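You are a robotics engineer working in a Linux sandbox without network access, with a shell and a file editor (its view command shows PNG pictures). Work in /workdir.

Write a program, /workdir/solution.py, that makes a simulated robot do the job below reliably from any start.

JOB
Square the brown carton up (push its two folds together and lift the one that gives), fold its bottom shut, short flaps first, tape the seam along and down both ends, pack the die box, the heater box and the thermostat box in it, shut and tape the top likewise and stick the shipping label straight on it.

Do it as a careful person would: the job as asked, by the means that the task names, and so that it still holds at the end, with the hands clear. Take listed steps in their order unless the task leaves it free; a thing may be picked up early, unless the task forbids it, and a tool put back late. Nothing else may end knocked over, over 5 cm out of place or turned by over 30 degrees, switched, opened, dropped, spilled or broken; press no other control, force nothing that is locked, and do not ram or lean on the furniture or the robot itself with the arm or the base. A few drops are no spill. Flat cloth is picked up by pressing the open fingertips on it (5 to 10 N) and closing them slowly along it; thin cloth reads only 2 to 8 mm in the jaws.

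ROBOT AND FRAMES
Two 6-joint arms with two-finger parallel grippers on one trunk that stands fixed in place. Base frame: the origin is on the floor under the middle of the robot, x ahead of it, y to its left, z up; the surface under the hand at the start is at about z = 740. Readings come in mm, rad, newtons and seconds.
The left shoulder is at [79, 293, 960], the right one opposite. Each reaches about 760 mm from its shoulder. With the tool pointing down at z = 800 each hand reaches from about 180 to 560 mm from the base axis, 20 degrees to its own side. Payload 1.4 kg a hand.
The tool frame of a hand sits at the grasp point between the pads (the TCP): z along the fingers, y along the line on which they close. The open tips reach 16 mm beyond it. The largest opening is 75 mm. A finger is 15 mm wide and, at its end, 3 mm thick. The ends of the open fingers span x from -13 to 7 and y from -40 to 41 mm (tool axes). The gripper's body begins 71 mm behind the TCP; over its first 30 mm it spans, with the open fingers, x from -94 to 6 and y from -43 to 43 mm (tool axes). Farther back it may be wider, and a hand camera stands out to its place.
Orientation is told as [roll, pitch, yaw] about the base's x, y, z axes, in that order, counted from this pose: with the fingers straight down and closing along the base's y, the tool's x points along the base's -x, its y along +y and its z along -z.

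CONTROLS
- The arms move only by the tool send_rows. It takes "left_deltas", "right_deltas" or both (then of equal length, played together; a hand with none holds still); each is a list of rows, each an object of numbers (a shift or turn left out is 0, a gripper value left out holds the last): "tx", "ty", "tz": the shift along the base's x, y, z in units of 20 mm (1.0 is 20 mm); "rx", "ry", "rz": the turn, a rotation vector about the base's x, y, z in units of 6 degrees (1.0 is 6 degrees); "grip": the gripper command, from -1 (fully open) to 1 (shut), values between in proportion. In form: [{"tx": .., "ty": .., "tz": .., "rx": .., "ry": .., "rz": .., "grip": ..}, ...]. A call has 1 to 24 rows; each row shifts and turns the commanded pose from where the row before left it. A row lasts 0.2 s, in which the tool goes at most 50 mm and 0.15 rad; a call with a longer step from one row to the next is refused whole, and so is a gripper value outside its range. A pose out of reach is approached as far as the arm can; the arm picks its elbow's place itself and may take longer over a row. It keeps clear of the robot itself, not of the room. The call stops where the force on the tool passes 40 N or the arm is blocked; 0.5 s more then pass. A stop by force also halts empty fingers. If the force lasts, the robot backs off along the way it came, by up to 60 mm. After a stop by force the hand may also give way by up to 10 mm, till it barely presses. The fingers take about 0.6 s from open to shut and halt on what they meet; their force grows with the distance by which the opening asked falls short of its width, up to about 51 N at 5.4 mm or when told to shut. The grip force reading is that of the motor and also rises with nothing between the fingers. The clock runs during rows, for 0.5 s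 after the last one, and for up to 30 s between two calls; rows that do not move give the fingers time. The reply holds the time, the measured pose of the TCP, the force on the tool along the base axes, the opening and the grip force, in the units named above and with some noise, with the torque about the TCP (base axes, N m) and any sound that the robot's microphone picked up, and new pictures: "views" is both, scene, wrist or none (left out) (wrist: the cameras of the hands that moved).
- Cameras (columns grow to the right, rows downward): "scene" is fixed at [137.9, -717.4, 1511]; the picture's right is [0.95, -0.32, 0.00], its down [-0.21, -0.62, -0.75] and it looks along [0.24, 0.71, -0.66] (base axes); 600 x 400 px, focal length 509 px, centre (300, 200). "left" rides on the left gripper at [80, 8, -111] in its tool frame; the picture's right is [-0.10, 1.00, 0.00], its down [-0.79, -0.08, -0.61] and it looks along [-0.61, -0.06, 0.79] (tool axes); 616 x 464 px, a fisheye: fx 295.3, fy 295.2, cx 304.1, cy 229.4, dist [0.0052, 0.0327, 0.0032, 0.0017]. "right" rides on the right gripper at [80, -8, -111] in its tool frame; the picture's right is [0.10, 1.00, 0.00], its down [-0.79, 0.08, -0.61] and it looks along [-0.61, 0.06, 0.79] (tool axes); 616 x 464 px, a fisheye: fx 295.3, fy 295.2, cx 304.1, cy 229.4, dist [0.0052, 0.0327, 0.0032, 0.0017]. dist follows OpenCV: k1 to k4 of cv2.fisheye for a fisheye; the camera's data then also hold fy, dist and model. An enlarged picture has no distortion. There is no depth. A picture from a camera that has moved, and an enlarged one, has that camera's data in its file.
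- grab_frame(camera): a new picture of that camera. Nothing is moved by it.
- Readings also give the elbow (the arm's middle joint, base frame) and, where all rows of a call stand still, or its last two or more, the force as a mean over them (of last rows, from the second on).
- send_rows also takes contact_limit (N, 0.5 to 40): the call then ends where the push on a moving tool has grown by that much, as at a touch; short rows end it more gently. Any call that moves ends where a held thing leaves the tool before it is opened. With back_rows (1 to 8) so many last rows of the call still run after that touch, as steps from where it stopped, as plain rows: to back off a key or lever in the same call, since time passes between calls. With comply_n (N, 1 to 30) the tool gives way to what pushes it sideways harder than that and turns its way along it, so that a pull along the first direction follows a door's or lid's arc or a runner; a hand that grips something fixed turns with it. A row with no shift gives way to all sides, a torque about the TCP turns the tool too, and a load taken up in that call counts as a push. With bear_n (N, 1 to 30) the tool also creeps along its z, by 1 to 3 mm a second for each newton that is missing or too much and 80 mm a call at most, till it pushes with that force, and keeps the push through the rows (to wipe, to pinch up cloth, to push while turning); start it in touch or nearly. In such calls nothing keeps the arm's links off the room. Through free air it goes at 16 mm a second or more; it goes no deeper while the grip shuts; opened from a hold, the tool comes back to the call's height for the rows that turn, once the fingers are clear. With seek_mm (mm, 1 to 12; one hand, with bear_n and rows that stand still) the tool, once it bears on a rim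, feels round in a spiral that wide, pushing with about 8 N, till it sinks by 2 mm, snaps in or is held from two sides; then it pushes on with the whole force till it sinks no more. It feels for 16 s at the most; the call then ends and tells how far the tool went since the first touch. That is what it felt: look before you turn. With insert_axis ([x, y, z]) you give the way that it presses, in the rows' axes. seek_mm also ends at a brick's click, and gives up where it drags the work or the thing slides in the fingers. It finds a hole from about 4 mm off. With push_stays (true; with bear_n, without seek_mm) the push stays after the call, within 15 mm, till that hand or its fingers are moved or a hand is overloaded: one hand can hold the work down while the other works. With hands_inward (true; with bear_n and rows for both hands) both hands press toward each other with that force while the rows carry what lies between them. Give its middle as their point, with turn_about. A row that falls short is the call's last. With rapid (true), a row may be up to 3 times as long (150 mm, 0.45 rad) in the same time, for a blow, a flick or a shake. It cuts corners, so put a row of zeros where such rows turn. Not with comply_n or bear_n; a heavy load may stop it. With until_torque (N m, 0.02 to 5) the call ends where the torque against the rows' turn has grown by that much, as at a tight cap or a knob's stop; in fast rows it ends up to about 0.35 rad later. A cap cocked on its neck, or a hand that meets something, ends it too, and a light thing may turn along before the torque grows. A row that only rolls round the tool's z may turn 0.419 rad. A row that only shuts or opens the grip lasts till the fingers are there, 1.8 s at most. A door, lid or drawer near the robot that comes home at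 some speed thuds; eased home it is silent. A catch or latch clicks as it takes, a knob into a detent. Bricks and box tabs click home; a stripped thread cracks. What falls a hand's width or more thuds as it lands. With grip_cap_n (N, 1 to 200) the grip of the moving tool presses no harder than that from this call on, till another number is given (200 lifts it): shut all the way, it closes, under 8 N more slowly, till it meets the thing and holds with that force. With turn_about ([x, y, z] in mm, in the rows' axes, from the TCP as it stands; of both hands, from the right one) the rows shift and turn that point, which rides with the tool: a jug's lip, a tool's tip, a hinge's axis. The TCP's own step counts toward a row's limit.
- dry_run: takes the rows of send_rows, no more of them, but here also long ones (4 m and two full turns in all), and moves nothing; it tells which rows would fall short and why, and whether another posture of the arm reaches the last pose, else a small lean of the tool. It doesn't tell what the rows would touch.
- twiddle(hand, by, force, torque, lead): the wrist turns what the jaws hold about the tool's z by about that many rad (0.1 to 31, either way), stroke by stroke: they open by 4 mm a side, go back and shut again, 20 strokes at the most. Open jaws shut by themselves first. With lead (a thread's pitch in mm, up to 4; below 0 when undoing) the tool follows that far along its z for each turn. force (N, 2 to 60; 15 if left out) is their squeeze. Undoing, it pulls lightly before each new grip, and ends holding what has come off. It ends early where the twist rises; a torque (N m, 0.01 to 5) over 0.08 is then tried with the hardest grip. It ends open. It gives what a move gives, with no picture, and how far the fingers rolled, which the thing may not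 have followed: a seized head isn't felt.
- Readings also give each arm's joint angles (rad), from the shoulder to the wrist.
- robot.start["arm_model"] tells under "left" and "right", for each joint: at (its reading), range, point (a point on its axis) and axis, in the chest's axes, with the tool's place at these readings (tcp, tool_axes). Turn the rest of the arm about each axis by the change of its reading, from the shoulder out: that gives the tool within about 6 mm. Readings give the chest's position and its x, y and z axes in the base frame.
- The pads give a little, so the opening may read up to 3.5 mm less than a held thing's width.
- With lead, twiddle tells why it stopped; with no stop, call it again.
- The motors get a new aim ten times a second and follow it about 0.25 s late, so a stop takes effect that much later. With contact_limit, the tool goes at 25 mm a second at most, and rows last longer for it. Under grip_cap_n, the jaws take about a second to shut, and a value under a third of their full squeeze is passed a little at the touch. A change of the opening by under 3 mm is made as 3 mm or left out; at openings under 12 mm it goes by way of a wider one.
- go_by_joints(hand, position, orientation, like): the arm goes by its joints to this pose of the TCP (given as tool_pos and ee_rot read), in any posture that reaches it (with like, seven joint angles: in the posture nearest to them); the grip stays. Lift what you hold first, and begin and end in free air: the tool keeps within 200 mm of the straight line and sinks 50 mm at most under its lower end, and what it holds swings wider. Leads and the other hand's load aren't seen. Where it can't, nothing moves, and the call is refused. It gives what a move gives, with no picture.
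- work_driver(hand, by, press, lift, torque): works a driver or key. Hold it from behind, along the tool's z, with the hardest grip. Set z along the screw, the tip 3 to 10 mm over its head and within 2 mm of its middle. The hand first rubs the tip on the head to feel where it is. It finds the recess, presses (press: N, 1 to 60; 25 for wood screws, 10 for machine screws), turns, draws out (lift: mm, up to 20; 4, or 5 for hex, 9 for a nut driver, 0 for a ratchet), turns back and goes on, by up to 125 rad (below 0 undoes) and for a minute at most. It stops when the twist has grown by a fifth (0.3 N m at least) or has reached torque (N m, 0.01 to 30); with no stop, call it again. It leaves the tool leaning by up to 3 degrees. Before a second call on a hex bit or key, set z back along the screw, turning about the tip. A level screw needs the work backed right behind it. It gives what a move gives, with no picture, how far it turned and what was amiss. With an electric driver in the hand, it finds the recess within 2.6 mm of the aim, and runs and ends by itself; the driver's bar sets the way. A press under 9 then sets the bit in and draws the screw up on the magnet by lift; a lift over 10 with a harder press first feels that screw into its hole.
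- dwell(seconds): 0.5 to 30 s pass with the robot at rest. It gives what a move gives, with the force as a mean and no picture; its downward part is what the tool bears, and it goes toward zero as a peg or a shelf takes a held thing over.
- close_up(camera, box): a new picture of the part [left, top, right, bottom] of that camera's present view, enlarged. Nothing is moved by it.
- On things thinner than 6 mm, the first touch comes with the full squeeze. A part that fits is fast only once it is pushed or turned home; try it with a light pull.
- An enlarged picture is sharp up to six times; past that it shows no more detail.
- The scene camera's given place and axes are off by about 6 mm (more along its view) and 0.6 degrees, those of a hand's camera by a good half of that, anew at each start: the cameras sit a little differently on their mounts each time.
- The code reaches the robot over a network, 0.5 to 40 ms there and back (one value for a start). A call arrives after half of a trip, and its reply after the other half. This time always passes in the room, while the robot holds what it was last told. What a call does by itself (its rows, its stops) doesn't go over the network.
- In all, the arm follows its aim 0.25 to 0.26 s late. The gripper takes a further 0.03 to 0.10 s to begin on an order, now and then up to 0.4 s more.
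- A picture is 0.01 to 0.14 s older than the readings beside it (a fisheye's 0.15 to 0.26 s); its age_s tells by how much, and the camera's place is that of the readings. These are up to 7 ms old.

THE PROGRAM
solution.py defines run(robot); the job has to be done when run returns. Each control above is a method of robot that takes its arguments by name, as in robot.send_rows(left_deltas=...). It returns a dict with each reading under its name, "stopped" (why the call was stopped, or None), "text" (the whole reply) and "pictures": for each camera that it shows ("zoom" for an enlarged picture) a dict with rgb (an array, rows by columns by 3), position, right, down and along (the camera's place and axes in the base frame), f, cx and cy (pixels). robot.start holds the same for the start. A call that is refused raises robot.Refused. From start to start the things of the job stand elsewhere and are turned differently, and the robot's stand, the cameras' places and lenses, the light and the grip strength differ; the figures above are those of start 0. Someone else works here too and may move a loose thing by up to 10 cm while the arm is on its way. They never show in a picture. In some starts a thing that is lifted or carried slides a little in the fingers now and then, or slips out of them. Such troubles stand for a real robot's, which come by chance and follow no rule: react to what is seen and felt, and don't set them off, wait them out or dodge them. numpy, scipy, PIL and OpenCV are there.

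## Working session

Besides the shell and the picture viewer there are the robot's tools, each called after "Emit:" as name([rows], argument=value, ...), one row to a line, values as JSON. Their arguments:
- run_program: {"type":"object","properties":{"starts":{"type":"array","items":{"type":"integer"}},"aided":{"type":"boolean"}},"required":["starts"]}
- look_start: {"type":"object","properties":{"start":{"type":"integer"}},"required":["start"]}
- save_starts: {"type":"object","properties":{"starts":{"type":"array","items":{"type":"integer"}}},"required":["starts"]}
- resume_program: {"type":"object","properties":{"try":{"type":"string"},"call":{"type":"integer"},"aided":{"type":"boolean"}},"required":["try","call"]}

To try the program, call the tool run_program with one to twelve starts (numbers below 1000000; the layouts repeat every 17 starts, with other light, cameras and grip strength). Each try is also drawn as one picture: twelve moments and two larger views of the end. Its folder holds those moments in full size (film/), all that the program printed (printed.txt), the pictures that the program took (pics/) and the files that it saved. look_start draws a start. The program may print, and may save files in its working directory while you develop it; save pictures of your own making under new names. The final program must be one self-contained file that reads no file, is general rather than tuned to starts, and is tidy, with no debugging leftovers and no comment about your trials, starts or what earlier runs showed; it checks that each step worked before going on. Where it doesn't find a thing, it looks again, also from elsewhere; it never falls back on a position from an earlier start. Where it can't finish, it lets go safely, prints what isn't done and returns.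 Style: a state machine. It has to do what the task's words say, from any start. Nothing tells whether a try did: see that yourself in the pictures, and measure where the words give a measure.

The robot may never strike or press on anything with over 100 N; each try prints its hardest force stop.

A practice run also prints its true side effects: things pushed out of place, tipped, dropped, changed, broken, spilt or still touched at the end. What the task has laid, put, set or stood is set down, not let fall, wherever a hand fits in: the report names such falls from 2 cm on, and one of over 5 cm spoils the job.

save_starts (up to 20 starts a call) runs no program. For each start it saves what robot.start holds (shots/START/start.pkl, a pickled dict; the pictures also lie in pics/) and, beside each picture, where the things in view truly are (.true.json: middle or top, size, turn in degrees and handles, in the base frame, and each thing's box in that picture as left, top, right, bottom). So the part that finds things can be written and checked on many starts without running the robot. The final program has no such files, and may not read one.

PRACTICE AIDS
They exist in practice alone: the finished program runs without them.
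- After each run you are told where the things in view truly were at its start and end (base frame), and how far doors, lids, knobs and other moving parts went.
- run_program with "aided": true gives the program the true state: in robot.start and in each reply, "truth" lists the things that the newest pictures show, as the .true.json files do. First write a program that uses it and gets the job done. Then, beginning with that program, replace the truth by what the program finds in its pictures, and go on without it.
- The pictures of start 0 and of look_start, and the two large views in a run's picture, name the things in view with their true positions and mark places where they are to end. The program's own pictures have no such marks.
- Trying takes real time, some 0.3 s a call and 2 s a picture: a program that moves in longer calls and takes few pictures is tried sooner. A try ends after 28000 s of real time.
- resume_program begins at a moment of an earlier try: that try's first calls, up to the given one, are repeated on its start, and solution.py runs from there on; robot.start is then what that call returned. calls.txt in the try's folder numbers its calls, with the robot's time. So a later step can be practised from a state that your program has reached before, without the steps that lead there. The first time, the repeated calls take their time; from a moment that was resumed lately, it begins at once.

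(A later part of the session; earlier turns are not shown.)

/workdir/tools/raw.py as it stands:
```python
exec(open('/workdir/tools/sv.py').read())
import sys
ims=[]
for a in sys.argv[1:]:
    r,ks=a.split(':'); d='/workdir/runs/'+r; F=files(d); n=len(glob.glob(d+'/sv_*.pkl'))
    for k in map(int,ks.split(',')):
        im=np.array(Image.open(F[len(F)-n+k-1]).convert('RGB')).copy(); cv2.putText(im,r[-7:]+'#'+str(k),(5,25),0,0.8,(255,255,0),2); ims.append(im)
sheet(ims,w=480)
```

```bash
cd /workdir && cat src/b_arm.py
```

```text
class Arm:
    """Kinematics of one arm, and what it takes to make its soft joints arrive.

    Joint angles are those of the motors; the true arm differs from them by offset, and is shifted as a whole."""
    UPPER, FORE, CRANK, WRIST, HAND = 264.0, math.hypot(245, 60), math.atan2(60, 245), 74.0, V(44, 0, 166.35)
    STIFFNESS = V(80, 80, 80, 10, 10, 10)
    FRICTION = V(6, 21, 19, 21, 17, 17)*1e-3
    TIPS, FINGERS, PALM, HAND_BALLS, LINKS = 8, 26, 36, 41, 16

    def __init__(self, hand, start):
        self.side = 1 if hand == LEFT else -1
        self.base = V(*start['chest position']) + V(60, 300*self.side, 0)
        self.low, self.high = np.delete(start['arm_model'][hand]['range'], 2, axis=0).T
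        self.offset, self.shift = np.zeros(6), np.zeros(3)
        self.load, self.held, self.gap, self.restraint = None, np.zeros((0, 4)), 75.0, 1.0
        self.sag, self.drag = np.zeros(6), self.FRICTION.copy()
        self.doubt = np.array([np.diag([10e-3, 0.3*f])**2 for f in self.FRICTION])

    def rest(self, q):
        """Takes this posture as both wanted and commanded."""
        self.q = self.believed = self.seen = self.command = q
        self.lean, self.effort, self.trim = np.zeros((3, 6))

    def plane(self, azimuth):
        c, s = np.cos(azimuth)[..., None], np.sin(azimuth)[..., None]
        return c*EX + s*EY, c*EY - s*EX

    def chain(self, q):
        """Shoulder, elbow, knuckle, wrist and TCP, the tool's axes and the six joint axes."""
        q = (q + self.offset)[..., None]
        out, left = self.plane(-self.side*q[..., 0, 0])

        def link(angle):
            return np.sin(angle)*out + np.cos(angle)*EZ
        pitch = q[..., 1:4, :].sum(-2)
        shoulder = self.base + self.shift + 20*out
        elbow = shoulder + self.UPPER*link(q[..., 1, :])
        knuckle = elbow + self.FORE*link(q[..., 1, :] + q[..., 2, :] - self.CRANK)
        wrist = knuckle + self.WRIST*link(pitch)
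        back = link(pitch + math.pi/2)
        z = np.sin(q[..., 4, :])*link(pitch) - self.side*np.cos(q[..., 4, :])*left
        x = np.cos(q[..., 5, :])*back - self.side*np.sin(q[..., 5, :])*cross(z, back)
        tcp = wrist + self.HAND[0]*x + self.HAND[2]*z
        axes = [-self.side*EZ + 0*z, left, left, left, -self.side*back, -self.side*z]
        return np.stack([shoulder, elbow, knuckle, wrist, tcp], -2), np.stack([x, cross(z, x), z], -1), np.stack(axes, -2)

    def pose(self, q):
        points, R, _ = self.chain(q)
        return points[..., 4, :], R

    def solve(self, p, R):
        """Joint angles for poses of the TCP, and by how many degrees they are within reach."""
        x, z = R[..., 0], R[..., 2]
        wrist = p - R @ self.HAND - self.base - self.shift
        azimuth = np.arctan2(wrist[..., 1], wrist[..., 0])
        out, left = self.plane(azimuth)
        pitch = (np.arctan2(dot(z, out), z[..., 2]) + 1) % (2*math.pi) - 1
        back = np.cos(pitch)[..., None]*out - np.sin(pitch)[..., None]*EZ
        a, b = dot(wrist, out) - 20 - self.WRIST*np.sin(pitch), wrist[..., 2] - self.WRIST*np.cos(pitch)
        bend = np.arccos(np.clip((a*a + b*b - self.UPPER**2 - self.FORE**2)/(2*self.UPPER*self.FORE), -1, 1))
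        lift = np.arctan2(a, b) - np.arctan2(self.FORE*np.sin(bend), self.UPPER + self.FORE*np.cos(bend))
        q = np.stack([-self.side*azimuth, lift, bend + self.CRANK, pitch - lift - bend - self.CRANK,
                      np.arccos(np.clip(-self.side*dot(z, left), -1, 1)),
                      -self.side*np.arctan2(dot(cross(back, x), z), dot(back, x))], -1) - self.offset
        return q, self.margin(q) - np.maximum(0, np.hypot(a, b) - self.UPPER - self.FORE)

    def margin(self, q):
        """Degrees to the joints' ends, to the stretched elbow and to the wrist over the shoulder."""
        lift, bend, pitch = q[..., 1], q[..., 2] - self.CRANK, q[..., 1:4].sum(-1)
        reach = 20 + self.UPPER*np.sin(lift) + self.FORE*np.sin(lift + bend) + self.WRIST*np.sin(pitch)
        ends = np.degrees(np.minimum(q - self.low, self.high - q).min(-1))
        return np.minimum(np.minimum(ends, np.degrees(bend) - 15), (reach - 90)/3)

    def levers(self, q, point):
        """How a point of the tool moves with each joint."""
        points, R, axes = self.chain(q)
        return cross(axes, points[4] + R @ point - np.vstack([self.base, points[[0, 1, 2, 3, 3]]]))

    def windup(self, q, force, point):
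        """How far the joints must be wound up to bear the load and exert this force at a point of the tool.

        It is kept short of the lag at which the robot takes the arm to be blocked."""
        torque = self.levers(q, point) @ force
        if self.load is not None:
            torque = torque + self.load[0]*self.levers(q, self.load[1])[:, 2]
        wound = torque/1000/self.STIFFNESS + self.trim
        return wound/max(1, norm(wound @ self.levers(q, TCP))/(6.8*norm(force) if norm(force) > 7 else 48/self.restraint))

    def aim(self, q, effort, touch):
        """The posture to command so that the joints come to q, or in free air as near as they can without seeming blocked."""
        self.lean = np.clip(self.lean + (q - self.believed)/0.004, -1, 1)
        self.q = self.believed = q
        self.effort = effort
        ahead = self.sag + self.lean*self.drag + effort
        ahead /= 1 if touch else max(1, self.restraint*norm(ahead @ self.levers(q, TCP))/49)
        self.command = np.clip(q + ahead, self.low + 0.01, self.high - 0.01)
        self.command[2] = max(self.command[2], self.CRANK + 0.1)
        return self.command

    def observe(self, q):
        """In free air: learns each joint's sag and friction (a Kalman filter) from where it came to rest."""
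        moved, wound = q - self.seen, self.command - q - self.effort
        for j in range(6):
            P = self.doubt[j] + np.diag([2e-3 + 0.01*min(1.0, norm(moved)), 3e-4])**2
            if abs(self.lean[j]) > 0.95 and moved[j]*self.lean[j] > 0.006:
                H = V(1, np.sign(self.lean[j]))
                gain = P @ H/(H @ P @ H + 4e-3**2)
                step = gain*np.clip(wound[j] - self.sag[j] - H[1]*self.drag[j], -0.04, 0.04)
                self.sag[j] += step[0]
                self.drag[j] = np.clip(self.drag[j] + step[1], 0.4*self.FRICTION[j], 2*self.FRICTION[j])
                P = P - np.outer(gain, H @ P)
            self.doubt[j] = P
        self.sag = np.clip(self.sag, wound - 1.2*self.drag, wound + 1.2*self.drag)
        self.lean = np.clip((wound - self.sag)/self.drag, -1, 1)
        self.believed = self.seen = q

    def steer(self, q, normals, point, gain):
        """In touch: winds the joints up against the error that lies across these directions."""
        error = self.q - q
        if len(normals):
            N = self.levers(self.q, point) @ np.array(normals).T
            give = N/self.STIFFNESS[:, None]
            error = error - give @ np.linalg.solve(N.T @ give, N.T @ error)
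        self.trim = self.trim + gain*error

    @staticmethod
    def hand_balls(gap):
        """Balls that cover the hand, as centres in the tool's axes and radii; the fingertips come first."""
        fingers = [(x, s*(gap/2 + r - 1), z, r) for z, xs, r in (
            (12, (-3, 2), 4), (-2, (-11, 0), 6), (-18, (-22, -2), 8), (-35, (-38, -21, -4), 10), (-53, (-72, -50, -28, -7), 13))
            for x in xs for s in (-1, 1)]
        body = [(x, y, -84, 14) for x in (-80, -56, -32, -8) for y in (-29, 29)] + [(-80, 0, -84, 14), (-8, 0, -84, 14)]
        return np.array(fingers + body + [(-44, 0, -115, 31), (-44, 0, -145, 33), (20, 0, -115, 10), (50, 0, -120, 10), (90, 0, -121, 20)])

    def spheres(self, q, gap=None):
        """Centres and radii of balls that cover the hand, what it holds and the arm."""
        local = np.vstack([self.hand_balls(self.gap if gap is None else gap), self.held])
        points, R, axes = self.chain(q)
        shoulder, elbow, knuckle, wrist, tcp = (points[..., k, :] for k in range(5))
        crank = elbow + 60*unit(cross(knuckle - elbow, axes[..., 2, :]))
        out, up = self.side*axes[..., 4, :], (knuckle - wrist)/self.WRIST
        links = [wrist, wrist + 45*out] + [wrist + 74*out + 18*(a*up + b*axes[..., 3, :]) for a in (-1, 1) for b in (-1, 1)]
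        links += [knuckle + s*(crank - knuckle) for s in (0, 0.25, 0.5, 0.75, 1)]
        links += [elbow + s*(shoulder - elbow) for s in (0, 0.25, 0.5, 0.75, 1)]
        centres = np.concatenate([tcp[..., None, :] + local[:, :3] @ np.swapaxes(R, -1, -2), np.stack(links, -2)], -2)
        return centres, np.concatenate([local[:, 3], [38, 34, 16, 16, 16, 16, 42, 38, 38, 45, 50, 48, 40, 40, 40, 45]])


class Goal:
    """Where a point of the tool is to go, with the tool's axes and the opening; any push means that it touches."""

    def __init__(self, at=None, R=None, gap=None, push=None, point=TIP, q=None):
        self.at, self.R, self.gap, self.point, self.q = at, R, gap, point, q
        self.touch = push is not None
        self.push = push if self.touch else np.zeros(3)


class Rig:
    """Both arms: turns goals into rows and keeps the readings."""

    def __init__(self, robot):
        self.robot, self.now, self.heard = robot, robot.start, ''
        self.arm, self.nominal = ({h: Arm(h, robot.start) for h in HANDS} for _ in range(2))
        self.sent, self.adrift, self.berth = {}, set(), 0
        for h in HANDS:
            self.rest(h)

    def rest(self, h):
        self.arm[h].rest(self.joints(h))
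        self.sent[h] = self.reading(h)

    def realign(self):
        """After a stop the commanded pose isn't known for sure; a move by the joints, in free air, sets it anew."""
        for h in sorted(self.adrift):
            self.adrift.remove(h)
            p, R = self.sent[h]
            self.call('go_by_joints', hand=h, position=p.tolist(), orientation=Rotation.from_matrix(R @ DOWN).as_euler('xyz').tolist(),
                      like=list(self.now[h + '_joint angles']))
            self.arm[h].observe(self.joints(h))

    def call(self, name, **arguments):
        try:
            reply = getattr(self.robot, name)(**arguments)
        except self.robot.Refused as why:
            raise Trouble(f'the robot refused: {why}') from why
        if 'left_tool_pos' in reply:
            self.now = reply
        self.heard += ''.join(line for line in reply['text'].split('\n') if line.startswith('heard'))
        return reply

    def reading(self, h):
        return V(*self.now[h + '_tool_pos']), Rotation.from_euler('xyz', self.now[h + '_ee_rot']).as_matrix() @ DOWN

    def joints(self, h):
        return self.nominal[h].solve(*self.reading(h))[0]

    def pose(self, h):
        return self.arm[h].pose(self.joints(h))

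    def where(self, h, point=TIP):
        p, R = self.pose(h)
        return p + R @ point

    def wanted(self, h, point=TIP):
        p, R = self.arm[h].pose(self.arm[h].q)
        return p + R @ point, R

    def lag(self, h, point=TIP):
        return self.where(h, point) - self.wanted(h, point)[0]

    def force(self, h):
        return V(*self.now[h + '_contact_force'])

    def gap(self, h):
        return self.now[h + '_finger_gap']

    def leg(self, h, goal, speed, turn):
        """Number of rows to a goal, and the joints as a function of the share of the way."""
        arm = self.arm[h]
        q0, (p0, R0) = arm.q, self.wanted(h, goal.point)
        if goal.q is not None:
            p, R = arm.pose(q0 + np.linspace(0, 1, 6)[:, None]*(goal.q - q0))
            way = np.linalg.norm(np.diff(p + R @ goal.point, axis=0), axis=1).max()*5
            swing = max(norm(log_rot(b @ a.T)) for a, b in zip(R, R[1:]))*5
            return max(way/speed, math.degrees(max(swing, np.abs(goal.q - q0).max()/1.5))/turn)/0.2, lambda s: q0 + s*(goal.q - q0)
        shift = np.zeros(3) if goal.at is None else goal.at - p0
        swing = np.zeros(3) if goal.R is None else log_rot(goal.R @ R0.T)

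        def joints(s):
            R = exp_rot(s*swing) @ R0
            q, margin = arm.solve(p0 + s*shift - R @ goal.point, R)
            self.margin = min(self.margin, margin)
            return np.clip(q, arm.low + 0.02, arm.high - 0.02)
        return max(norm(shift)/speed, math.degrees(norm(swing))/turn)/0.2, joints

    def move(self, speed=230, turn=40, hold=0, settle=0, cap=None, **ways):
        """Moves the named hands through their goals, in step; with settle, till they are that near (mm)."""
        ways = {h: w if isinstance(w, list) else [w] for h, w in ways.items() if w}
        rows = {h: [] for h in ways}
        self.margin = 90.0
        last = max(map(len, ways.values())) - 1
        for k in range(last + 1):
            goals = {h: w[min(k, len(w) - 1)] for h, w in ways.items()}
            legs = {h: self.leg(h, g, speed, turn) for h, g in goals.items()}
            length = max(leg[0] for leg in legs.values())
            head, tail = [0.5]*int(k == 0 and length > 1.5), [0.6, 0.25]*(k == last)
            steps = head + [1.0]*max(k < last, math.ceil(length - sum(head + tail) - 0.05)) + tail
            effort = {h: self.arm[h].effort for h in ways}
            for h, g in goals.items():
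                self.arm[h].trim = self.arm[h].trim*g.touch
            for s in np.cumsum(steps)/sum(steps):
                aims = {}
                for h, g in goals.items():
                    arm, q = self.arm[h], legs[h][1](s)
                    wound = (1 - s)*effort[h] + s*arm.windup(q, g.push, g.point)
                    aims[h] = self.nominal[h].pose(arm.aim(q, wound, g.touch))
                self.add_rows(rows, aims, goals)
        self.send({h: r + [{'tx': 0.0}]*hold for h, r in rows.items()}, **({'grip_cap_n': cap} if cap else {}))
        free = [h for h, g in goals.items() if not g.touch]
        for h in goals:
            if h in free and h not in self.adrift:
                self.arm[h].observe(self.joints(h))
            self.arm[h].seen = self.joints(h)
        for _ in range(3*bool(settle)):
            off = {h: Goal(point=goals[h].point) for h in free if norm(self.lag(h, goals[h].point)) > settle}
            if off:
                self.move(**off)

    def steer(self, h, normals=(), point=TIP, gain=0.6):
        self.arm[h].steer(self.joints(h), normals, point, gain)

    def add_rows(self, rows, aims, goals):
        steps = {h: np.concatenate([(p - self.sent[h][0])/20, np.degrees(log_rot(R @ self.sent[h][1].T))/6])
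                 for h, (p, R) in aims.items()}
        parts = math.ceil(max(max(norm(s[:3])/2.48, norm(s[3:])/1.42, 1e-6) for s in steps.values()))
        for h, step in steps.items():
            row = dict(zip(('tx', 'ty', 'tz', 'rx', 'ry', 'rz'), map(float, step/parts)))
            if goals[h].gap is not None:
                row['grip'] = float(np.clip(1 - goals[h].gap/37.5, -1, 1))
            rows[h] += [row]*parts
            self.sent[h] = aims[h]

    def send(self, rows, **options):
        for i in range(0, len(next(iter(rows.values()))), 24):
            reply = self.call('send_rows', **{h + '_deltas': r[i:i + 24] for h, r in rows.items()}, **options)
            for h in HANDS:
                self.arm[h].gap = self.gap(h)
            if reply['stopped'] or 'out of reach' in reply['text']:
                for h in rows:
                    self.arm[h].restraint += 0.15*(f'({h} hand): the arm was blocked' in reply['text'] and self.arm[h].effort.any())
                    self.rest(h)
                self.adrift |= set(rows)
                self.berth += 6*("robot's body" in reply['text'])
                raise Trouble(f"the {' and '.join(rows)} hand was stopped: {reply['stopped'] or 'out of reach'}")
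```

```bash
cd /workdir && python tools/raw.py 109_start31:94,95,96,97,98,99 && sed -n 540,560p runs/109_start31/log.txt | cut -c1-200; sed -n 1,67p src/h_job.py
```

```text
[434] t689 put:1565<recover:1693 | l [283 174 797] e[-2 1.6 -0.6] r1 F[-1 1 -4] g52
[435] t690 lower:1548<put:1566<recover:1693 | l [282 173 785] e[-2.7 0.5 -0.9] r1 F[ 0 -0 2] g52
[436] t692 lower:1548<put:1566<recover:1693 | l [282 174 778] e[-2.6 1.3 1.9] r1 F[-0 -1 6] g52
[437] t693 let_go:1558<leave:1572<put:1567<recover:1693 | l [282 179 760] e[-3.5 1.8 -0.7] r1 F[ 0 -0 1] g75
[438] t694 leave:1573<put:1567<recover:1693 | l [281 157 846] e[-2.4 2.5 0.8] r2 F[ 0 0 -2] g75
[439] pic#97 scene C[309,-8,792]y36t90 fb=90 ft=26 kb=90 lb=90 lw=88 rb=90
   LOCATE carton x=[ 354.  -67. -144.   92.    0.    0.    0.    0.] err=[ 1.1 -1.6  0. ]
[440] pic#98 scene C[309,-8,792]y36t90 fb=90 ft=26 kb=90 lb=90 lw=88 rb=90
   LOCATE label feeder x=[ 520.  191. -103.] err=[-0.  -2.4  0.2]
[441] pic#99 scene C[309,-8,792]y36t90 fb=90 ft=26 kb=90 lb=90 lw=88 rb=90
   LOCATE heater box x=[398. 219.  61.] err=[-0.4 -2.7 -0.3]
[442] t699 make_way:759<seek:1204<find_box:2176 | l [ 463 191 1223] e[-5.3 3.4 -1.2] r1 F[ 0 -1 -1] g75
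[443] pic#100 scene C[309,-8,792]y36t90 ft=26 kb=90 lb=90 lw=88
   LOCATE thermostat box x=[355. 308.  38.] err=[ 0.1 -2.9  0.3]
[444] pic#101 scene C[309,-8,792]y36t90 ft=26 kb=90 lb=90 lw=88
   LOCATE die box x=[285. 162. -94.] err=[ 4.8 -3.  -0. ]
=== pack call 444 t699
[445] pic#102 scene C[309,-8,792]y36t90 ft=26 kb=90 lb=90 lw=88
   LOCATE carton x=[ 354.  -68. -145.   92.    0.    0.    0.    0.] err=[ 1.6 -2.2 -0.5]
[446] t704 clamp:1330<shift_carton:1403<turn_carton:141 | l [465 6 901] e[ 5 -1.4 0.8] r1 F[-0 -1 1] g0 | r [ 253 -142 899] e[ 5 1 -1.4] r1 F[-0 -0 2] g0
[447] pic#103 left C[309,-8,792]y36t90 ft=26 kb=90 lb=90 lw=88 rb=90
# ---------------------------------------------------------------- the job

def tilted(degrees):
    """Tool axes with x along x and the fingers down, but pointing along x by so much."""
    return frame(V(sind(degrees), 0, -cosd(degrees)), x=EX)


def jaws(along, pitch, side, swivel):
    """Tool axes for pinching a sheet that runs along a level way but dips by pitch; the hand may swivel in the sheet's plane."""
    return frame(cosd(pitch)*along - sind(pitch)*EZ, x=side*cross(EZ, along)) @ rot(EY, swivel)


def squaring_axes(x, h, slant):
    """Tool axes of shut fingers that slant along the flat carton. The left hand leans back from what lies beyond, as far as the trunk lets it."""
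    pitch = (h == LEFT)*np.clip((x[0] - 185*cosd(x[2]) - 325)/2, 0, 18)
    return rz(x[2]) @ rot(EY, slant) @ rz(90) @ rot(EY, -pitch) @ DOWN


def box_grips(box):
    length, width, height = 2*box.form[0].half
    grips = []
    for turn in (0, 180) + (90, 270)*int(length < 70):
        across = length if turn % 180 else width
        for tilt, shift, extra in grid((15, 0, -18, -35, -50), (0, -20, 20) if length > 70 else (0,), (24, 14)):
            grips.append(Grip(rz(turn) @ V(shift, 0, height - 4), rz(turn) @ tilted(tilt), across, min(75, across + extra),
                              14, 0.05*abs(tilt) + 0.1*abs(shift) + 0.5*(24 - min(extra, 75 - across))))
    return grips


def packing_grips(name):
    _, length, width, height = BOXES[name]
    return [Grip(rz(turn) @ V(12*(length > 70), 0, height - 1), rz(turn) @ tilted(15), width, width + extra, 14, 0.5*(24 - extra))
            for turn in (0, 180) for extra in (23, 14)]


def handle_grips(form):
    """Grips on the gun's handle from the side that is up, with the hand clear of the rest of the gun."""
    handle, width = form[0], 32 if gun_roll(form) % 180 else 22
    grips = [Grip(handle.centre + (25 - back)*handle.axes[:, 0] - 4*EZ, rot(EY, -pitch) @ rz(turn) @ DOWN, width, width + 30, 200,
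                  0.1*abs(pitch - 5) + 0.15*back + 0.02*turn) for pitch, turn, back in grid(range(-55, 51, 15), (0, 180), (0, 25, 50))]
    hand, need = Arm.hand_balls(width), 6 if gun_roll(form) else 2
    return [grip for grip in grips if min((part.distance(grip.at + hand[:, :3] @ grip.R.T) - hand[:, 3]).min() for part in form[1:]) > need]


def gun_turned(x, dx, dy, yaw):
    """The gun's state after a shift, and a turn about its roll to this heading."""
    return V(*(V(x[0] + dx, x[1] + dy, 0) + (rz(x[2]) - rz(yaw)) @ GUN[1].centre)[:2], yaw)


TAPING_GRIP = Grip(V(-62, -19, 25), tilted(33), 20, 52, 200)
TIPPING = {0: (0, 0, 0), 90: (38, 15, 0), 180: (252, 3, 270), 270: (322, 4, 0)}
ROLLER = V(141, -50, 29)
SHORT_FOLD = ((-2, 58, 0, 4), (20, 55, 20, 4), (41, 43, 45, 4), (52, 22, 70, 4), (53, 2, 90, 4), (52, -11, 90, 4))
LONG_FOLD = ((-4, 58, 0, 7), (8, 58, 15, 7), (20, 55, 25, 7), (32, 48, 35, 7), (41, 41, 45, 7), (47, 31, 53, 7), (52, 19, 64, 7),
             (53, 4, 90, 6), (53, 2, 90, 9))
PACKING = -137
HAND_RIM = np.vstack([grid(np.linspace(-94, 6, 6), (-43, 43), (-71,)), grid((-94, -44, 6), (-26, 26), (-58,)), grid((-33, 6), (-10, 10), (-22,))])
LANES = {'die box': (1, 42, 44, 16), 'heater box': (1, 40, -21, 2), 'thermostat box': (-1, 65, 3, 7)}


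class Job(Hands):
    """The state machine. Each state looks, acts, checks what came of it and names the next state."""

    TRIES = collections.defaultdict(lambda: 7, square_up=14, ready_gun=14, return_gun=14)
    REMEDIES = {'pack': 'find_box', 'ready_box': 'find_box', 'tape_end': 'ready_gun'}
    STEPS = ('square the carton up', 'fold the bottom shut', 'tape the bottom', 'pack the boxes', 'shut the top', 'tape the top',
             'stick the label on straight')
```

View /tmp/m.png

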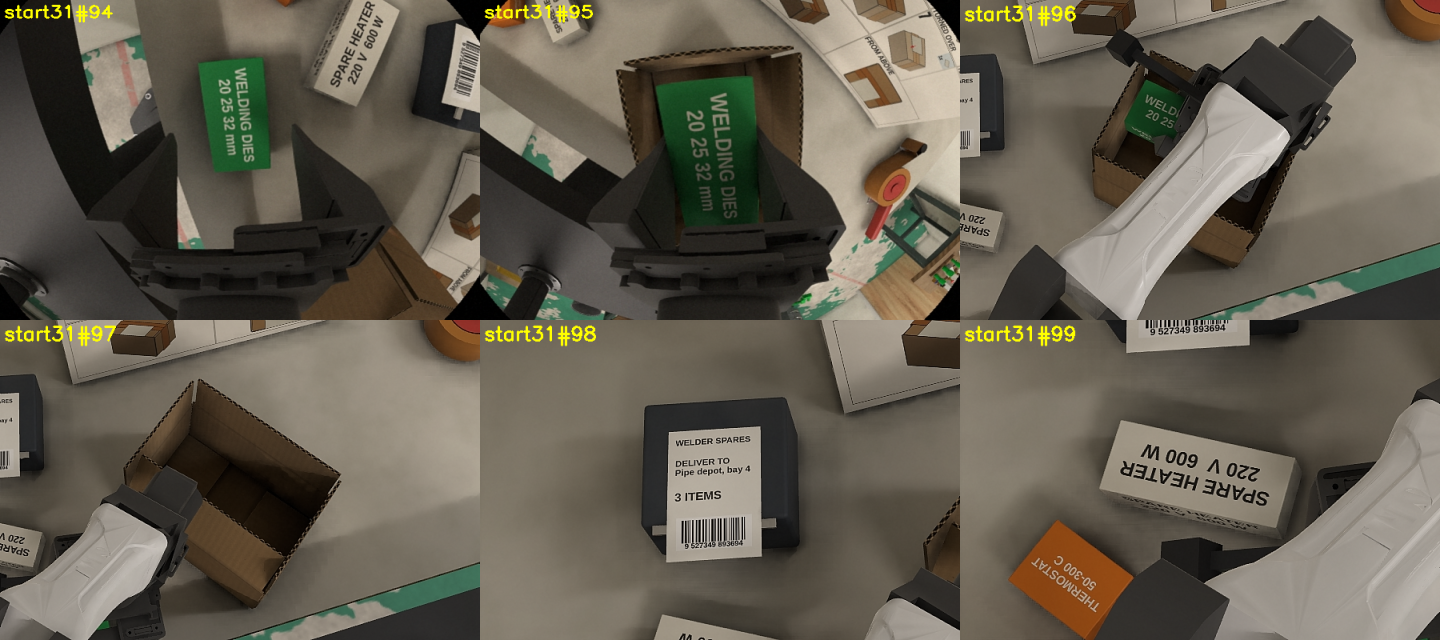

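```bash
cd /workdir && cat src/d_space.py && grep -n "HAND_RIM" src/*.py && sed -n 1,40p tools/fake.py && cat tools/dry.py | head -60
```

```text
# ---------------------------------------------------------------- free space

class Space:
    """Plans the arms' ways among the things that are known."""

    def __init__(self, rig):
        self.rig, self.arm, self.things = rig, rig.arm, {}
        chest = V(*rig.now['chest position'])
        self.body = [Block(chest - 390*EZ, (392, 1100, 600)), Block(chest - 260*EZ, (216, 1000, 600))]
        self.room_parts = [Block((500, 0, TABLE - 200), (2000, 3000, 400))]
        self.random = np.random.default_rng(0)

    @contextlib.contextmanager
    def supposing(self, changes):
        """For a while other things stand in for the named ones; None takes one away."""
        before = self.things
        self.things = {name: thing for name, thing in (before | changes).items() if thing}
        try:
            yield
        finally:
            self.things = before

    def blocks(self, without=()):
        return [block for name, thing in self.things.items() if name not in without for block in thing.blocks()]

    def distance(self, points, without=()):
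        """From each point to the nearest thing."""
        return np.min([block.distance(points) for block in self.blocks(without)], 0)

    def clearance(self, h, q, gap=None, without=(), touching=(), tips=True):
        """Least distance from an arm in these postures to the things, the table and the robot's body.

        The things without are left out; those that it is touching don't count for the fingers, nor does anything for loose tips."""
        centres, radii = self.arm[h].spheres(q, gap)
        body = [Block(block.centre, 2*(block.half + self.rig.berth)) for block in self.body]
        parts = [(body, slice(7 - Arm.LINKS)), (self.blocks([*without, *touching]) + self.room_parts, slice(0 if tips else Arm.TIPS, None)),
                 ([block for name in touching for block in self.things[name].blocks()], slice(Arm.FINGERS, None))]
        return np.min([(block.distance(centres[..., balls, :]) - radii[balls]).min(-1) for blocks, balls in parts for block in blocks], 0)

    def apart(self, left, right, gaps=(None, None)):
        """Least distance between the arms in these postures."""
        (a, ra), (b, rb) = self.arm[LEFT].spheres(left, gaps[0]), self.arm[RIGHT].spheres(right, gaps[1])
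        square = dot(a, a)[..., :, None] + dot(b, b)[..., None, :] - 2*a @ np.swapaxes(b, -1, -2)
        return (np.sqrt(np.maximum(square, 0)) - ra[:, None] - rb).min((-1, -2))

    def room(self, moving, gap=None):
        """Clearance of the moving arms, also from each other."""
        q = {h: moving.get(h, self.arm[h].q) for h in HANDS}
        least = self.apart(q[LEFT], q[RIGHT]) - 25
        for h in moving:
            least = np.minimum(least, self.clearance(h, q[h]))
        return least

    def free(self, start, end, need):
        """Is the straight way by the joints clear? Near its ends less room will do."""
        n = 2 + int(max(np.abs(end[h] - start[h]).max() for h in end)/0.05)
        s = np.linspace(0, 1, n)
        room = self.room({h: start[h] + s[:, None]*(end[h] - start[h]) for h in end})
        steps = np.arange(n)
        return bool((room >= np.minimum(need, np.minimum(room[0] + 3*steps, room[-1] + 3*steps[::-1]) - 2)).all())

    def route(self, h, end):
        """Postures that lead one arm to a posture."""
        arm = self.arm[h]
        start = arm.q
        lifted = np.array([arm.solve(p + up*EZ, R)[0] for p, R in map(arm.pose, (start, end)) for up in (50, 100, 160, 230)])
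        for need in (25, 12):
            if self.free({h: start}, {h: end}, need):
                return [end]
            share = self.random.uniform(size=(600, 1))
            vias = start + share*(end - start) + self.random.normal(size=(600, 6))*0.35*self.random.uniform(0.3, 1.5, (600, 1))
            vias = np.vstack([lifted, sorted(vias, key=lambda q: norm(q - start) + norm(q - end))])
            vias = vias[arm.margin(vias) > 10]
            first, second = [], []
            for via in vias[self.room({h: vias}) > need + 10][:80]:
                there, onward = self.free({h: start}, {h: via}, need), self.free({h: via}, {h: end}, need)
                if there and onward:
                    return [via, end]
                first += [via]*there
                second += [via]*onward
            pairs = sorted(((a, b) for a in first[:12] for b in second[:12]), key=lambda pair: norm(pair[0] - pair[1]))
            for a, b in pairs[:40]:
                if self.free({h: a}, {h: b}, need):
                    return [a, b, end]
        return None

    def travel(self, gaps={}, **ends):
        """Takes the named arms to these postures: together if that is clear, else one by one."""
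        ends = {h: q for h, q in ends.items() if np.abs(q - self.arm[h].q).max() > 0.005 or h in gaps}
        if ends and self.free({h: self.arm[h].q for h in ends}, ends, 25):
            return self.rig.move(**{h: Goal(q=q, gap=gaps.get(h)) for h, q in ends.items()})
        while ends:
            for h in ends:
                way = self.route(h, ends[h]) if self.room({h: ends[h]}) > -15 else None
                if way is not None:
                    self.rig.move(**{h: [Goal(q=q, gap=gaps.get(h)) for q in way]})
                    del ends[h]
                    break
            else:
                raise Trouble(f"no free way for the {' or '.join(ends)} arm")

    def rate(self, h, at, R, point=TIP, **how):
        """How well poses are reached: the lesser of the joints' margin (degrees) and the clearance (mm)."""
        q, margin = self.arm[h].solve(at - R @ point, R)
        return np.minimum(margin, self.clearance(h, q, **how) + 5)

    def approach(self, **goals):
        """Takes the named hands to goals in free air; the jaws shut on the way, but open only there."""
        gaps = {h: goal.gap for h, goal in goals.items() if goal.gap is not None}
        wider = {h: Goal(gap=gaps.pop(h)) for h in list(gaps) if gaps[h] > self.arm[h].gap + 3}
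        self.travel(gaps, **{h: self.posture(h, goal.at, goal.R, goal.point) for h, goal in goals.items()})
        if wider:
            self.rig.move(**wider, hold=1)

    def posture(self, h, at, R, point=TIP):
        q, margin = self.arm[h].solve(at - R @ point, R)
        if margin < -5:
            raise Trouble(f'out of reach for the {h} arm')
        return q

    def hiding(self, h, q, eye, points):
        """The share of these points that an arm hides from a camera."""
        centres, radii = self.arm[h].spheres(q)
        sight, offset = unit(points - eye), centres - eye
        along = offset @ sight.T
        hit = (dot(offset, offset)[..., None] - along**2 < (radii[:, None] + 8)**2) & (along < np.linalg.norm(points - eye, axis=1))
        return hit.any(-2).mean(-1)

    def make_way(self, eye, points, hands=HANDS, berth=0):
        """Takes the arms out of a camera's sight of these points, and at least a berth away from them."""
        ends = {}
        for h in hands:
            arm = self.arm[h]
            turns = (0, 20) if h == LEFT else (-100, -80, -60, -40, -20, 0, 20)
            q = np.radians([(turn, lift, bend, np.clip(pitch - lift - bend, -70, 70), 90, 0) for turn in turns
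                            for lift in (-40, -20, 0, 20) for bend in (60, 80, 100, 120) for pitch in (120, 160)])
            q[:, 5] = np.clip(arm.q[5], -0.8, 0.8)
            q = np.vstack([arm.q, q])
            near = np.linalg.norm((arm.spheres(q)[0] - points.mean(0))*FLAT, axis=-1).min(1) < berth
            cost = np.abs(q - arm.q).max(1) + 12*self.hiding(h, q, eye, points) + 10*near
            ends[h] = q[np.argmin(cost + 20*((self.room({h: q}) < 30) | (arm.margin(q) < 8)))]
        self.travel(**ends)
src/h_job.py:57:HAND_RIM = np.vstack([grid(np.linspace(-94, 6, 6), (-43, 43), (-71,)), grid((-94, -44, 6), (-26, 26), (-58,)), grid((-33, 6), (-10, 10), (-22,))])
src/h_job.py:229:        hands = [u*toward(x[2]) + (HAND_RIM - back*EZ) @ squaring_axes(x, h, slant).T
import pickle, numpy as np
from scipy.spatial.transform import Rotation as Rot
class Fake:
    """Perfect tracking, no world."""
    class Refused(Exception): pass
    def __init__(s,n):
        s.start=pickle.load(open(f'/workdir/shots/{n}/start.pkl','rb')); s.now=dict(s.start); s.t=0; s.calls=0
    def send_rows(s,left_deltas=None,right_deltas=None,**kw):
        n=dict(s.now); s.calls+=1
        for h,rows in (('left',left_deltas),('right',right_deltas)):
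            if not rows: continue
            assert len(rows)<=24
            p=np.array(n[h+'_tool_pos'],float); R=Rot.from_euler('xyz',n[h+'_ee_rot'])
            for r in rows:
                d=20*np.array([r.get(k,0) for k in ('tx','ty','tz')]); w=np.radians(6)*np.array([r.get(k,0) for k in ('rx','ry','rz')])
                assert np.linalg.norm(d)<=50 and np.linalg.norm(w)<=0.15
                p=p+d; R=Rot.from_rotvec(w)*R
                if 'grip' in r: n[h+'_finger_gap']=37.5*(1-r['grip'])
            n[h+'_tool_pos']=p; n[h+'_ee_rot']=R.as_euler('xyz'); k=len(rows)
        n['clock']+=0.2*k+0.5; n['text']=''; n['stopped']=None; s.now=n; return n
    def dwell(s,seconds): s.now['clock']+=seconds; s.now['text']=''; return s.now
    def grab_frame(s,camera): return dict(s.now,text='',pictures=s.start['pictures'])
    def close_up(s,camera,box): return dict(s.now,text='',pictures={'zoom':s.start['pictures'][camera]})
exec(open('/workdir/tools/lay.py').read().split("if __name__")[0]); exec(open('/workdir/tools/fake.py').read())
import collections, traceback
from multiprocessing import Pool
cv2.setNumThreads(1)
class FakeSight:
    def __init__(s,rig,space): s.things=things_of_the_job(); s.space=space
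    def locate(s,name,*a,**k):
        t=s.space.things[name]=s.things[name]
        if getattr(t,"skews",0): t.x[3]=85
    def recheck(s,*a,**k): pass
    def seek(s,name,*a): s.locate(name); return 1
    def check_hold(s,*a): return None
    def shows(s,v,p,pts): return p!='white' or len(pts)>100
    def measure(s,v,t): return t.x
    def __getattr__(s,n): return lambda *a,**k: None
    wide=type('W',(),dict(eye=V(138,-717,1511)))
Sight=FakeSight
def expect(c,o,r=None):
    if not c and ('no room' in o or 'no way' in o or 'no place' in o): raise Trouble(o)
class FRig(Rig):
    def move(s,**kw):
        Rig.move(s,**kw); J=s.job
        s.worst=min(s.worst,s.margin)
        if s.margin<4: J.note+=f' <{list(kw)[0][0]}{traceback.extract_stack()[-2].name}:{traceback.extract_stack()[-2].lineno} {s.margin:.0f}>'
        s.near=min(s.near,float(J.space.apart(s.arm[LEFT].q,s.arm[RIGHT].q)))
    def gap(s,h):
        g=Rig.gap(s,h); return s.want.get(h,0) if g<1 else g
    def joints(s,h): return s.arm[h].q if hasattr(s.arm[h],'q') else Rig.joints(s,h)
def make(s,seed=None):
    rig=FRig(Fake(s)); rig.want={}; J=Job(rig); rig.job=J; J.tries=1; L=layout(s)
    if 'tape gun' not in L:
        L['tape gun']=things_of_the_job()['tape gun']; c=L['carton'].corners(); L['tape gun'].x=V(L['carton'].x[0]+30,c[:,1].min()-100,15)
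    if 'leaflet' not in L: L['leaflet']=Thing(LEAFLET); L['leaflet'].x=V(max(690,L['carton'].corners()[:,0].max()+115),-170,-90)
    for n,t in L.items():
        if n in J.things: J.things[n].x=t.x; t=J.things[n]
        J.space.things[n]=t
    take=J.grasp
    def take2(h,name,grip):
        rig.want[h]=grip.width; J.note+=f' {name[:2]}(c{grip.cost:.0f})'*(name!='tape gun'); take(h,name,grip)
    let=J.let_go
    def let2(h,gap): rig.want[h]=0; return let(h,gap)
    J.lower=lambda h,goals:(rig.move(**{h:goals}),0)[1]
    J.grasp=take2; J.let_go=let2; J.note=''
    J.measure_table(); return J
def dry(s,stop='end',state='ready_gun'):
    J=make(s); rig=J.rig; o=f'{s}:'; pics=[]
    while state!=stop:
        rig.worst=rig.near=99; t0=time.time(); J.note=''
        try: new=getattr(J,state)()
        except Trouble as e: o+=f' [{state} TROUBLE {e} @{traceback.extract_tb(e.__traceback__)[-2].name}]'; new=stop
        o+=f' {state[:6]}{state[-2:]}{J.note} m{rig.worst:.0f}'+(f' a{rig.near:.0f}' if rig.near<60 else '')+(f' {time.time()-t0:.0f}s' if time.time()-t0>8 else '')+';'
        if new=='square_up':
            c=Carton(); c.x[:3]=J.flat_place
            pics.append(plan_pic(J.space.things,f'{s} {J.flat_place} {J.bench}',[('blue',b) for b in c.blocks()[::3]]))
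        state=new
    return o+f' t={rig.now["clock"]:.0f}',pics
if __name__=='__main__':
    ss=[int(a) for a in sys.argv[1:]] or range(17); P=[]
    for o,p in Pool(2).imap(dry,ss): print(o); P+=p
    if P: mont(P,4,432)
```

```bash
cd /workdir && sed -n 1,209p src/c_things.py
```

```text
# ---------------------------------------------------------------- the things

class Block:
    """A box, or a cylinder about its third axis; its paint tells how it looks."""
    RING = np.array([(cosd(a), sind(a), z) for a in range(0, 360, 18) for z in (-1, 1)])

    def __init__(self, centre, size, paint=None, axes=np.eye(3), hull=CORNERS):
        self.centre, self.half, self.paint, self.axes, self.hull = V(*centre), V(*size)/2, paint, axes, hull

    def corners(self):
        return self.centre + (self.hull*self.half) @ self.axes.T

    def placed(self, p, R):
        return Block(p + R @ self.centre, 2*self.half, self.paint, R @ self.axes, self.hull)

    def distance(self, points):
        d = np.abs((points - self.centre) @ self.axes)
        if self.hull is self.RING:
            d[..., 0], d[..., 1] = np.hypot(d[..., 0], d[..., 1]), 0
        d = d - self.half
        return np.linalg.norm(np.maximum(d, 0), axis=-1) + np.minimum(d.max(-1), 0)


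class Thing:
    """Something that rests on the table. Its state x is its place, its heading and what else may vary, each with a doubt.

    Its form is a list of blocks; where that is in doubt, forms lists those it may have. It looks the same after a turn by period;
    enough is the share of its edges that a picture has to show."""

    def __init__(self, form, period=360, enough=0.5, doubt=(15, 15, 10), weight=2.4):
        self.form, self.forms, self.period, self.enough, self.weight = form, [], period, enough, weight
        self.doubt, self.x = V(*doubt), np.zeros(len(doubt))

    @property
    def place(self):
        return on_table(self.x)

    @property
    def axes(self):
        return rz(self.x[2])

    @property
    def likeness(self):
        """The share of its edges that can be expected to fit; a shape with bare parts is only roughly known."""
        return 0.8 if any(block.paint == 'bare' for block in self.blocks()) else 1.0

    def adopt(self, x):
        self.x = x

    def variants(self):
        return [(form, self.x) for form in self.forms or [self.form]]

    def blocks(self, x=None):
        x = self.x if x is None else x
        return [part.placed(on_table(x), rz(x[2])) for part in self.form]

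    def corners(self, x=None):
        return np.vstack([block.corners() for block in self.blocks(x)])

    def balls(self):
        """Centres and radii of balls that fill it, in its own axes."""
        found = []
        for part in self.form:
            radius = min(part.half.min(), 15)
            if radius > 5:
                points = grid(*(np.linspace(radius - half, half - radius, math.ceil(half/radius - 0.3)) for half in part.half))
                points = part.centre + points @ part.axes.T
                found += [(*p, radius + 2) for p in points[part.distance(points) < 5 - radius]]
        return np.array(found).reshape(-1, 4)


class Held(Thing):
    """Something in the fingers, with its origin and axes as they should be; x is its shift and turn in the tool's axes."""

    def __init__(self, form, origin, axes, tcp, R, doubt):
        super().__init__(form, doubt=doubt)
        self.frames = origin, axes, tcp, R

    def pose(self, x):
        origin, axes, tcp, R = self.frames
        turn = exp_rot(R @ np.radians(x[3:]))
        return tcp + R @ x[:3] + turn @ (origin - tcp), turn @ axes

    def blocks(self, x=None):
        return [part.placed(*self.pose(self.x if x is None else x)) for part in self.form]


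class Form(collections.namedtuple('Form', 'lying lower_shut flaps')):
    """The carton lies or stands, and its lower end is shut or not; flaps are the upper ones' angles: short -x, +x, long -y, +y."""
    OPEN, SHUT = (0,)*4, (90,)*4

    def folded(self, angle, *flaps):
        return self._replace(flaps=tuple(angle if k in flaps else old for k, old in enumerate(self.flaps)))


class Carton(Thing):
    """The carton. x also holds the angle between its walls, and how far the upper flaps are off the angles of its form.

    Where it lies, the upper flaps are those at its own -y. Where the angle between the walls is in doubt, skews lists some."""
    LONG, SHORT, WALL, FLAP, CARD = 200.0, 140.0, 101.0, 70.0, 4.0
    CREASES = 47, 47, 51, 51

    def __init__(self):
        super().__init__(Form(True, False, Form.OPEN), 180, 0.4, (15, 15, 10, 0, 0, 0, 0, 0))
        self.x[3], self.skews = 2.0, ()

    def variants(self):
        return [(form, np.concatenate([x[:3], [skew], x[4:]])) for form, x in super().variants() for skew in self.skews or [x[3]]]

    def adopt(self, x):
        self.x = x*(np.arange(len(x)) < 4)

    def middle(self, x=None):
        """The middle of the walls."""
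        x = self.x if x is None else x
        if self.form.lying:
            return on_table(x) + (self.CARD + self.SHORT/2*abs(sind(x[3])))*EZ
        return on_table(x) + (52 if self.form.lower_shut else 121)*EZ

    @property
    def top(self):
        return self.middle() + 53*EZ

    @property
    def flat(self):
        return bool(self.form.lying and self.x[3] < 9)

    def reach(self):
        """Half its length and half its width on the table."""
        return V(170 if self.flat else 104, 121 if self.form.lying else 74)

    def crease(self, flap):
        """The middle of an upper flap's crease, and the way from there across the standing carton."""
        inward = (1, -1)[flap % 2]*toward(self.x[2] + self.x[3]*(flap > 1))
        return self.middle() - ((self.LONG, self.SHORT)[flap > 1] + self.CARD)/2*inward + self.CREASES[flap]*EZ, inward

    def blocks(self, x=None):
        x = self.x if x is None else x
        slant, parts = toward(x[3]), []
        for k, (along, width, across, depth) in enumerate([(slant, self.SHORT, EX, self.LONG)]*2 + [(EX, self.LONG, slant, self.SHORT)]*2):
            side = (-1, 1)[k % 2]
            out = cross(along, EZ)*side*(1 if k < 2 else -1)
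            middle = side*depth/2*across + self.CARD/2*out
            parts.append(Block(middle, (width + 4, self.CARD, self.WALL), 'card', np.column_stack([along, out, EZ])))
            upper = self.form.flaps[k] + x[4 + k]*(0 if self.form.flaps == Form.SHUT else 2 if 30 < self.form.flaps[k] < 70 else 1)
            for end, angle in ((1, upper), (-1, 90*self.form.lower_shut)):
                flap = cosd(angle)*end*EZ - sind(angle)*out
                parts.append(Block(middle + self.CREASES[k]*end*EZ + self.FLAP/2*flap, (width - 5, self.CARD, self.FLAP), 'card',
                                   np.column_stack([along, cross(flap, along), flap])))
        R = rz(x[2]) @ rot(EX, 90) if self.form.lying else rz(x[2])
        return [part.placed(self.middle(x), R) for part in parts]


BOXES = {'heater box': ('white', 115, 46, 36), 'die box': ('green', 110, 52, 40), 'thermostat box': ('orange', 62, 46, 38)}
GUN = [Block((-86.7, -18.5, 29), (127, 20, 29), 'red'), Block((36.4, 9.2, 29), (106, 106, 48), 'orange', hull=Block.RING),
       Block((36.4, 9.2, 54), (74, 74, 1), 'hub', hull=Block.RING), Block((141, -50, 29), (25, 25, 52), 'dark', hull=Block.RING),
       Block((100, -35, 29), (80, 30, 48), None, rz(-20))]
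TAPE = [GUN[1], Block((141, -50, 29), (25, 25, 48), 'orange', hull=Block.RING), Block((116, -30, 29), (83, 1, 48), 'orange', rz(-47))]
PLATE = np.array([(-40, -22, 0), (-40, 12, 0), (45, 20, 0), (143, -42, 0), (138, -56, 0), (20, -42, 0)], float)
FALLEN_GUN = [GUN[0], Block(GUN[1].centre, 2*GUN[1].half, 'warm', hull=Block.RING), Block((138, -50, 29), (25, 25, 48), 'warm', hull=Block.RING),
              Block((103.5, -7.5, 29), (110, 1, 48), 'warm', rz(-64)), Block((134, -31, 29), (43, 1, 48), 'warm', rz(-53)),
              Block((50, -18, 2), (180, 70, 2), 'bare', hull=(PLATE - (50, -18, 0))/(90, 35, 1))]
FEEDER = [Block((0, 30.3, 36.5), (119, 109, 73), 'dark'), Block((0, 0, 75), (76, 114, 0.2), 'white')]
LABEL = [Block((0, 0, 0), (76, 114, 0.2), 'pale')]
SHEET = [Block((0, 0, 0), (420, 306, 1)), Block((101, -95, 1), (97, 68, 1), 'card'),
         Block((-97, -101, 1), (92, 70, 1), 'card', hull=Block.RING), Block((-45, 0, 1), (84, 62, 1), 'card', hull=Block.RING)]
LEAFLET = [part.placed(V(0, -20, 132), rot(EX, 60)) for part in SHEET]
FINGER = np.array([(6, 0, 16), (6, 3, 16), (-7, 0, 16), (6, 0, -10), (-18, 0, -10), (6, 8, -10)], float)


def bulk(x, size):
    """A plain box that stands for something else."""
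    thing = Thing([Block((0, 0, size[2]/2), size)])
    thing.x = x
    return thing


def box_forms(name):
    """A box as it stands, and as it may lie after a fall. The white one is known by its top and the print on that."""
    paint, a, b, c = BOXES[name]
    return [[Block((0, 0, z/2), (x, y, z), paint)] if paint != 'white' else
            [Block((0, 0, z/2), (x, y, z)), Block((0, 0, z), (x, y, 0.1), 'pale'), Block((0, 0, z), (x - 19, y - 16, 0.1), 'ink')]
            for x, y, z in ((a, b, c), (a, c, b), (b, c, a)) if z < 80]


def gun_form(roll, rock=0):
    """The gun where it rests on the table, rolled about its handle: on its plate (0), or after a fall on its roller (90), under
    its plate (180) or on its back (270). There it may also have rocked forward on its roll."""
    middle = GUN[0].centre*EZ
    corners = np.vstack([part.corners() for part in GUN]) - middle
    R = max((rot(EY, -pitch) @ rot(EX, roll) for pitch in range(-8, 30) if roll % 180 or not pitch), key=lambda R: (corners @ R[2]).min())
    axle = (2*cosd(roll)**2 - (corners @ R[2]).min())*EZ + R @ (GUN[1].centre - middle)
    R = rot(EY, rock) @ R
    return [part.placed(axle - R @ GUN[1].centre, R) for part in FALLEN_GUN] if roll else GUN


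def gun_roll(form):
    return 90*(round(heading(form[0].axes[2, ::-1])/90) % 4)


def fallen_forms(name):
    return box_forms(name) if name in BOXES else [gun_form(roll) for roll in (0, 90, 180)] + [gun_form(270, rock) for rock in range(0, 72, 5)]


def things_of_the_job():
    things = {'carton': Carton(), 'label feeder': Thing(FEEDER), 'tape gun': Thing(GUN)}
    return things | {name: Thing(box_forms(name)[0], 180, 0.65, weight=1.5) for name in reversed(BOXES)}
```

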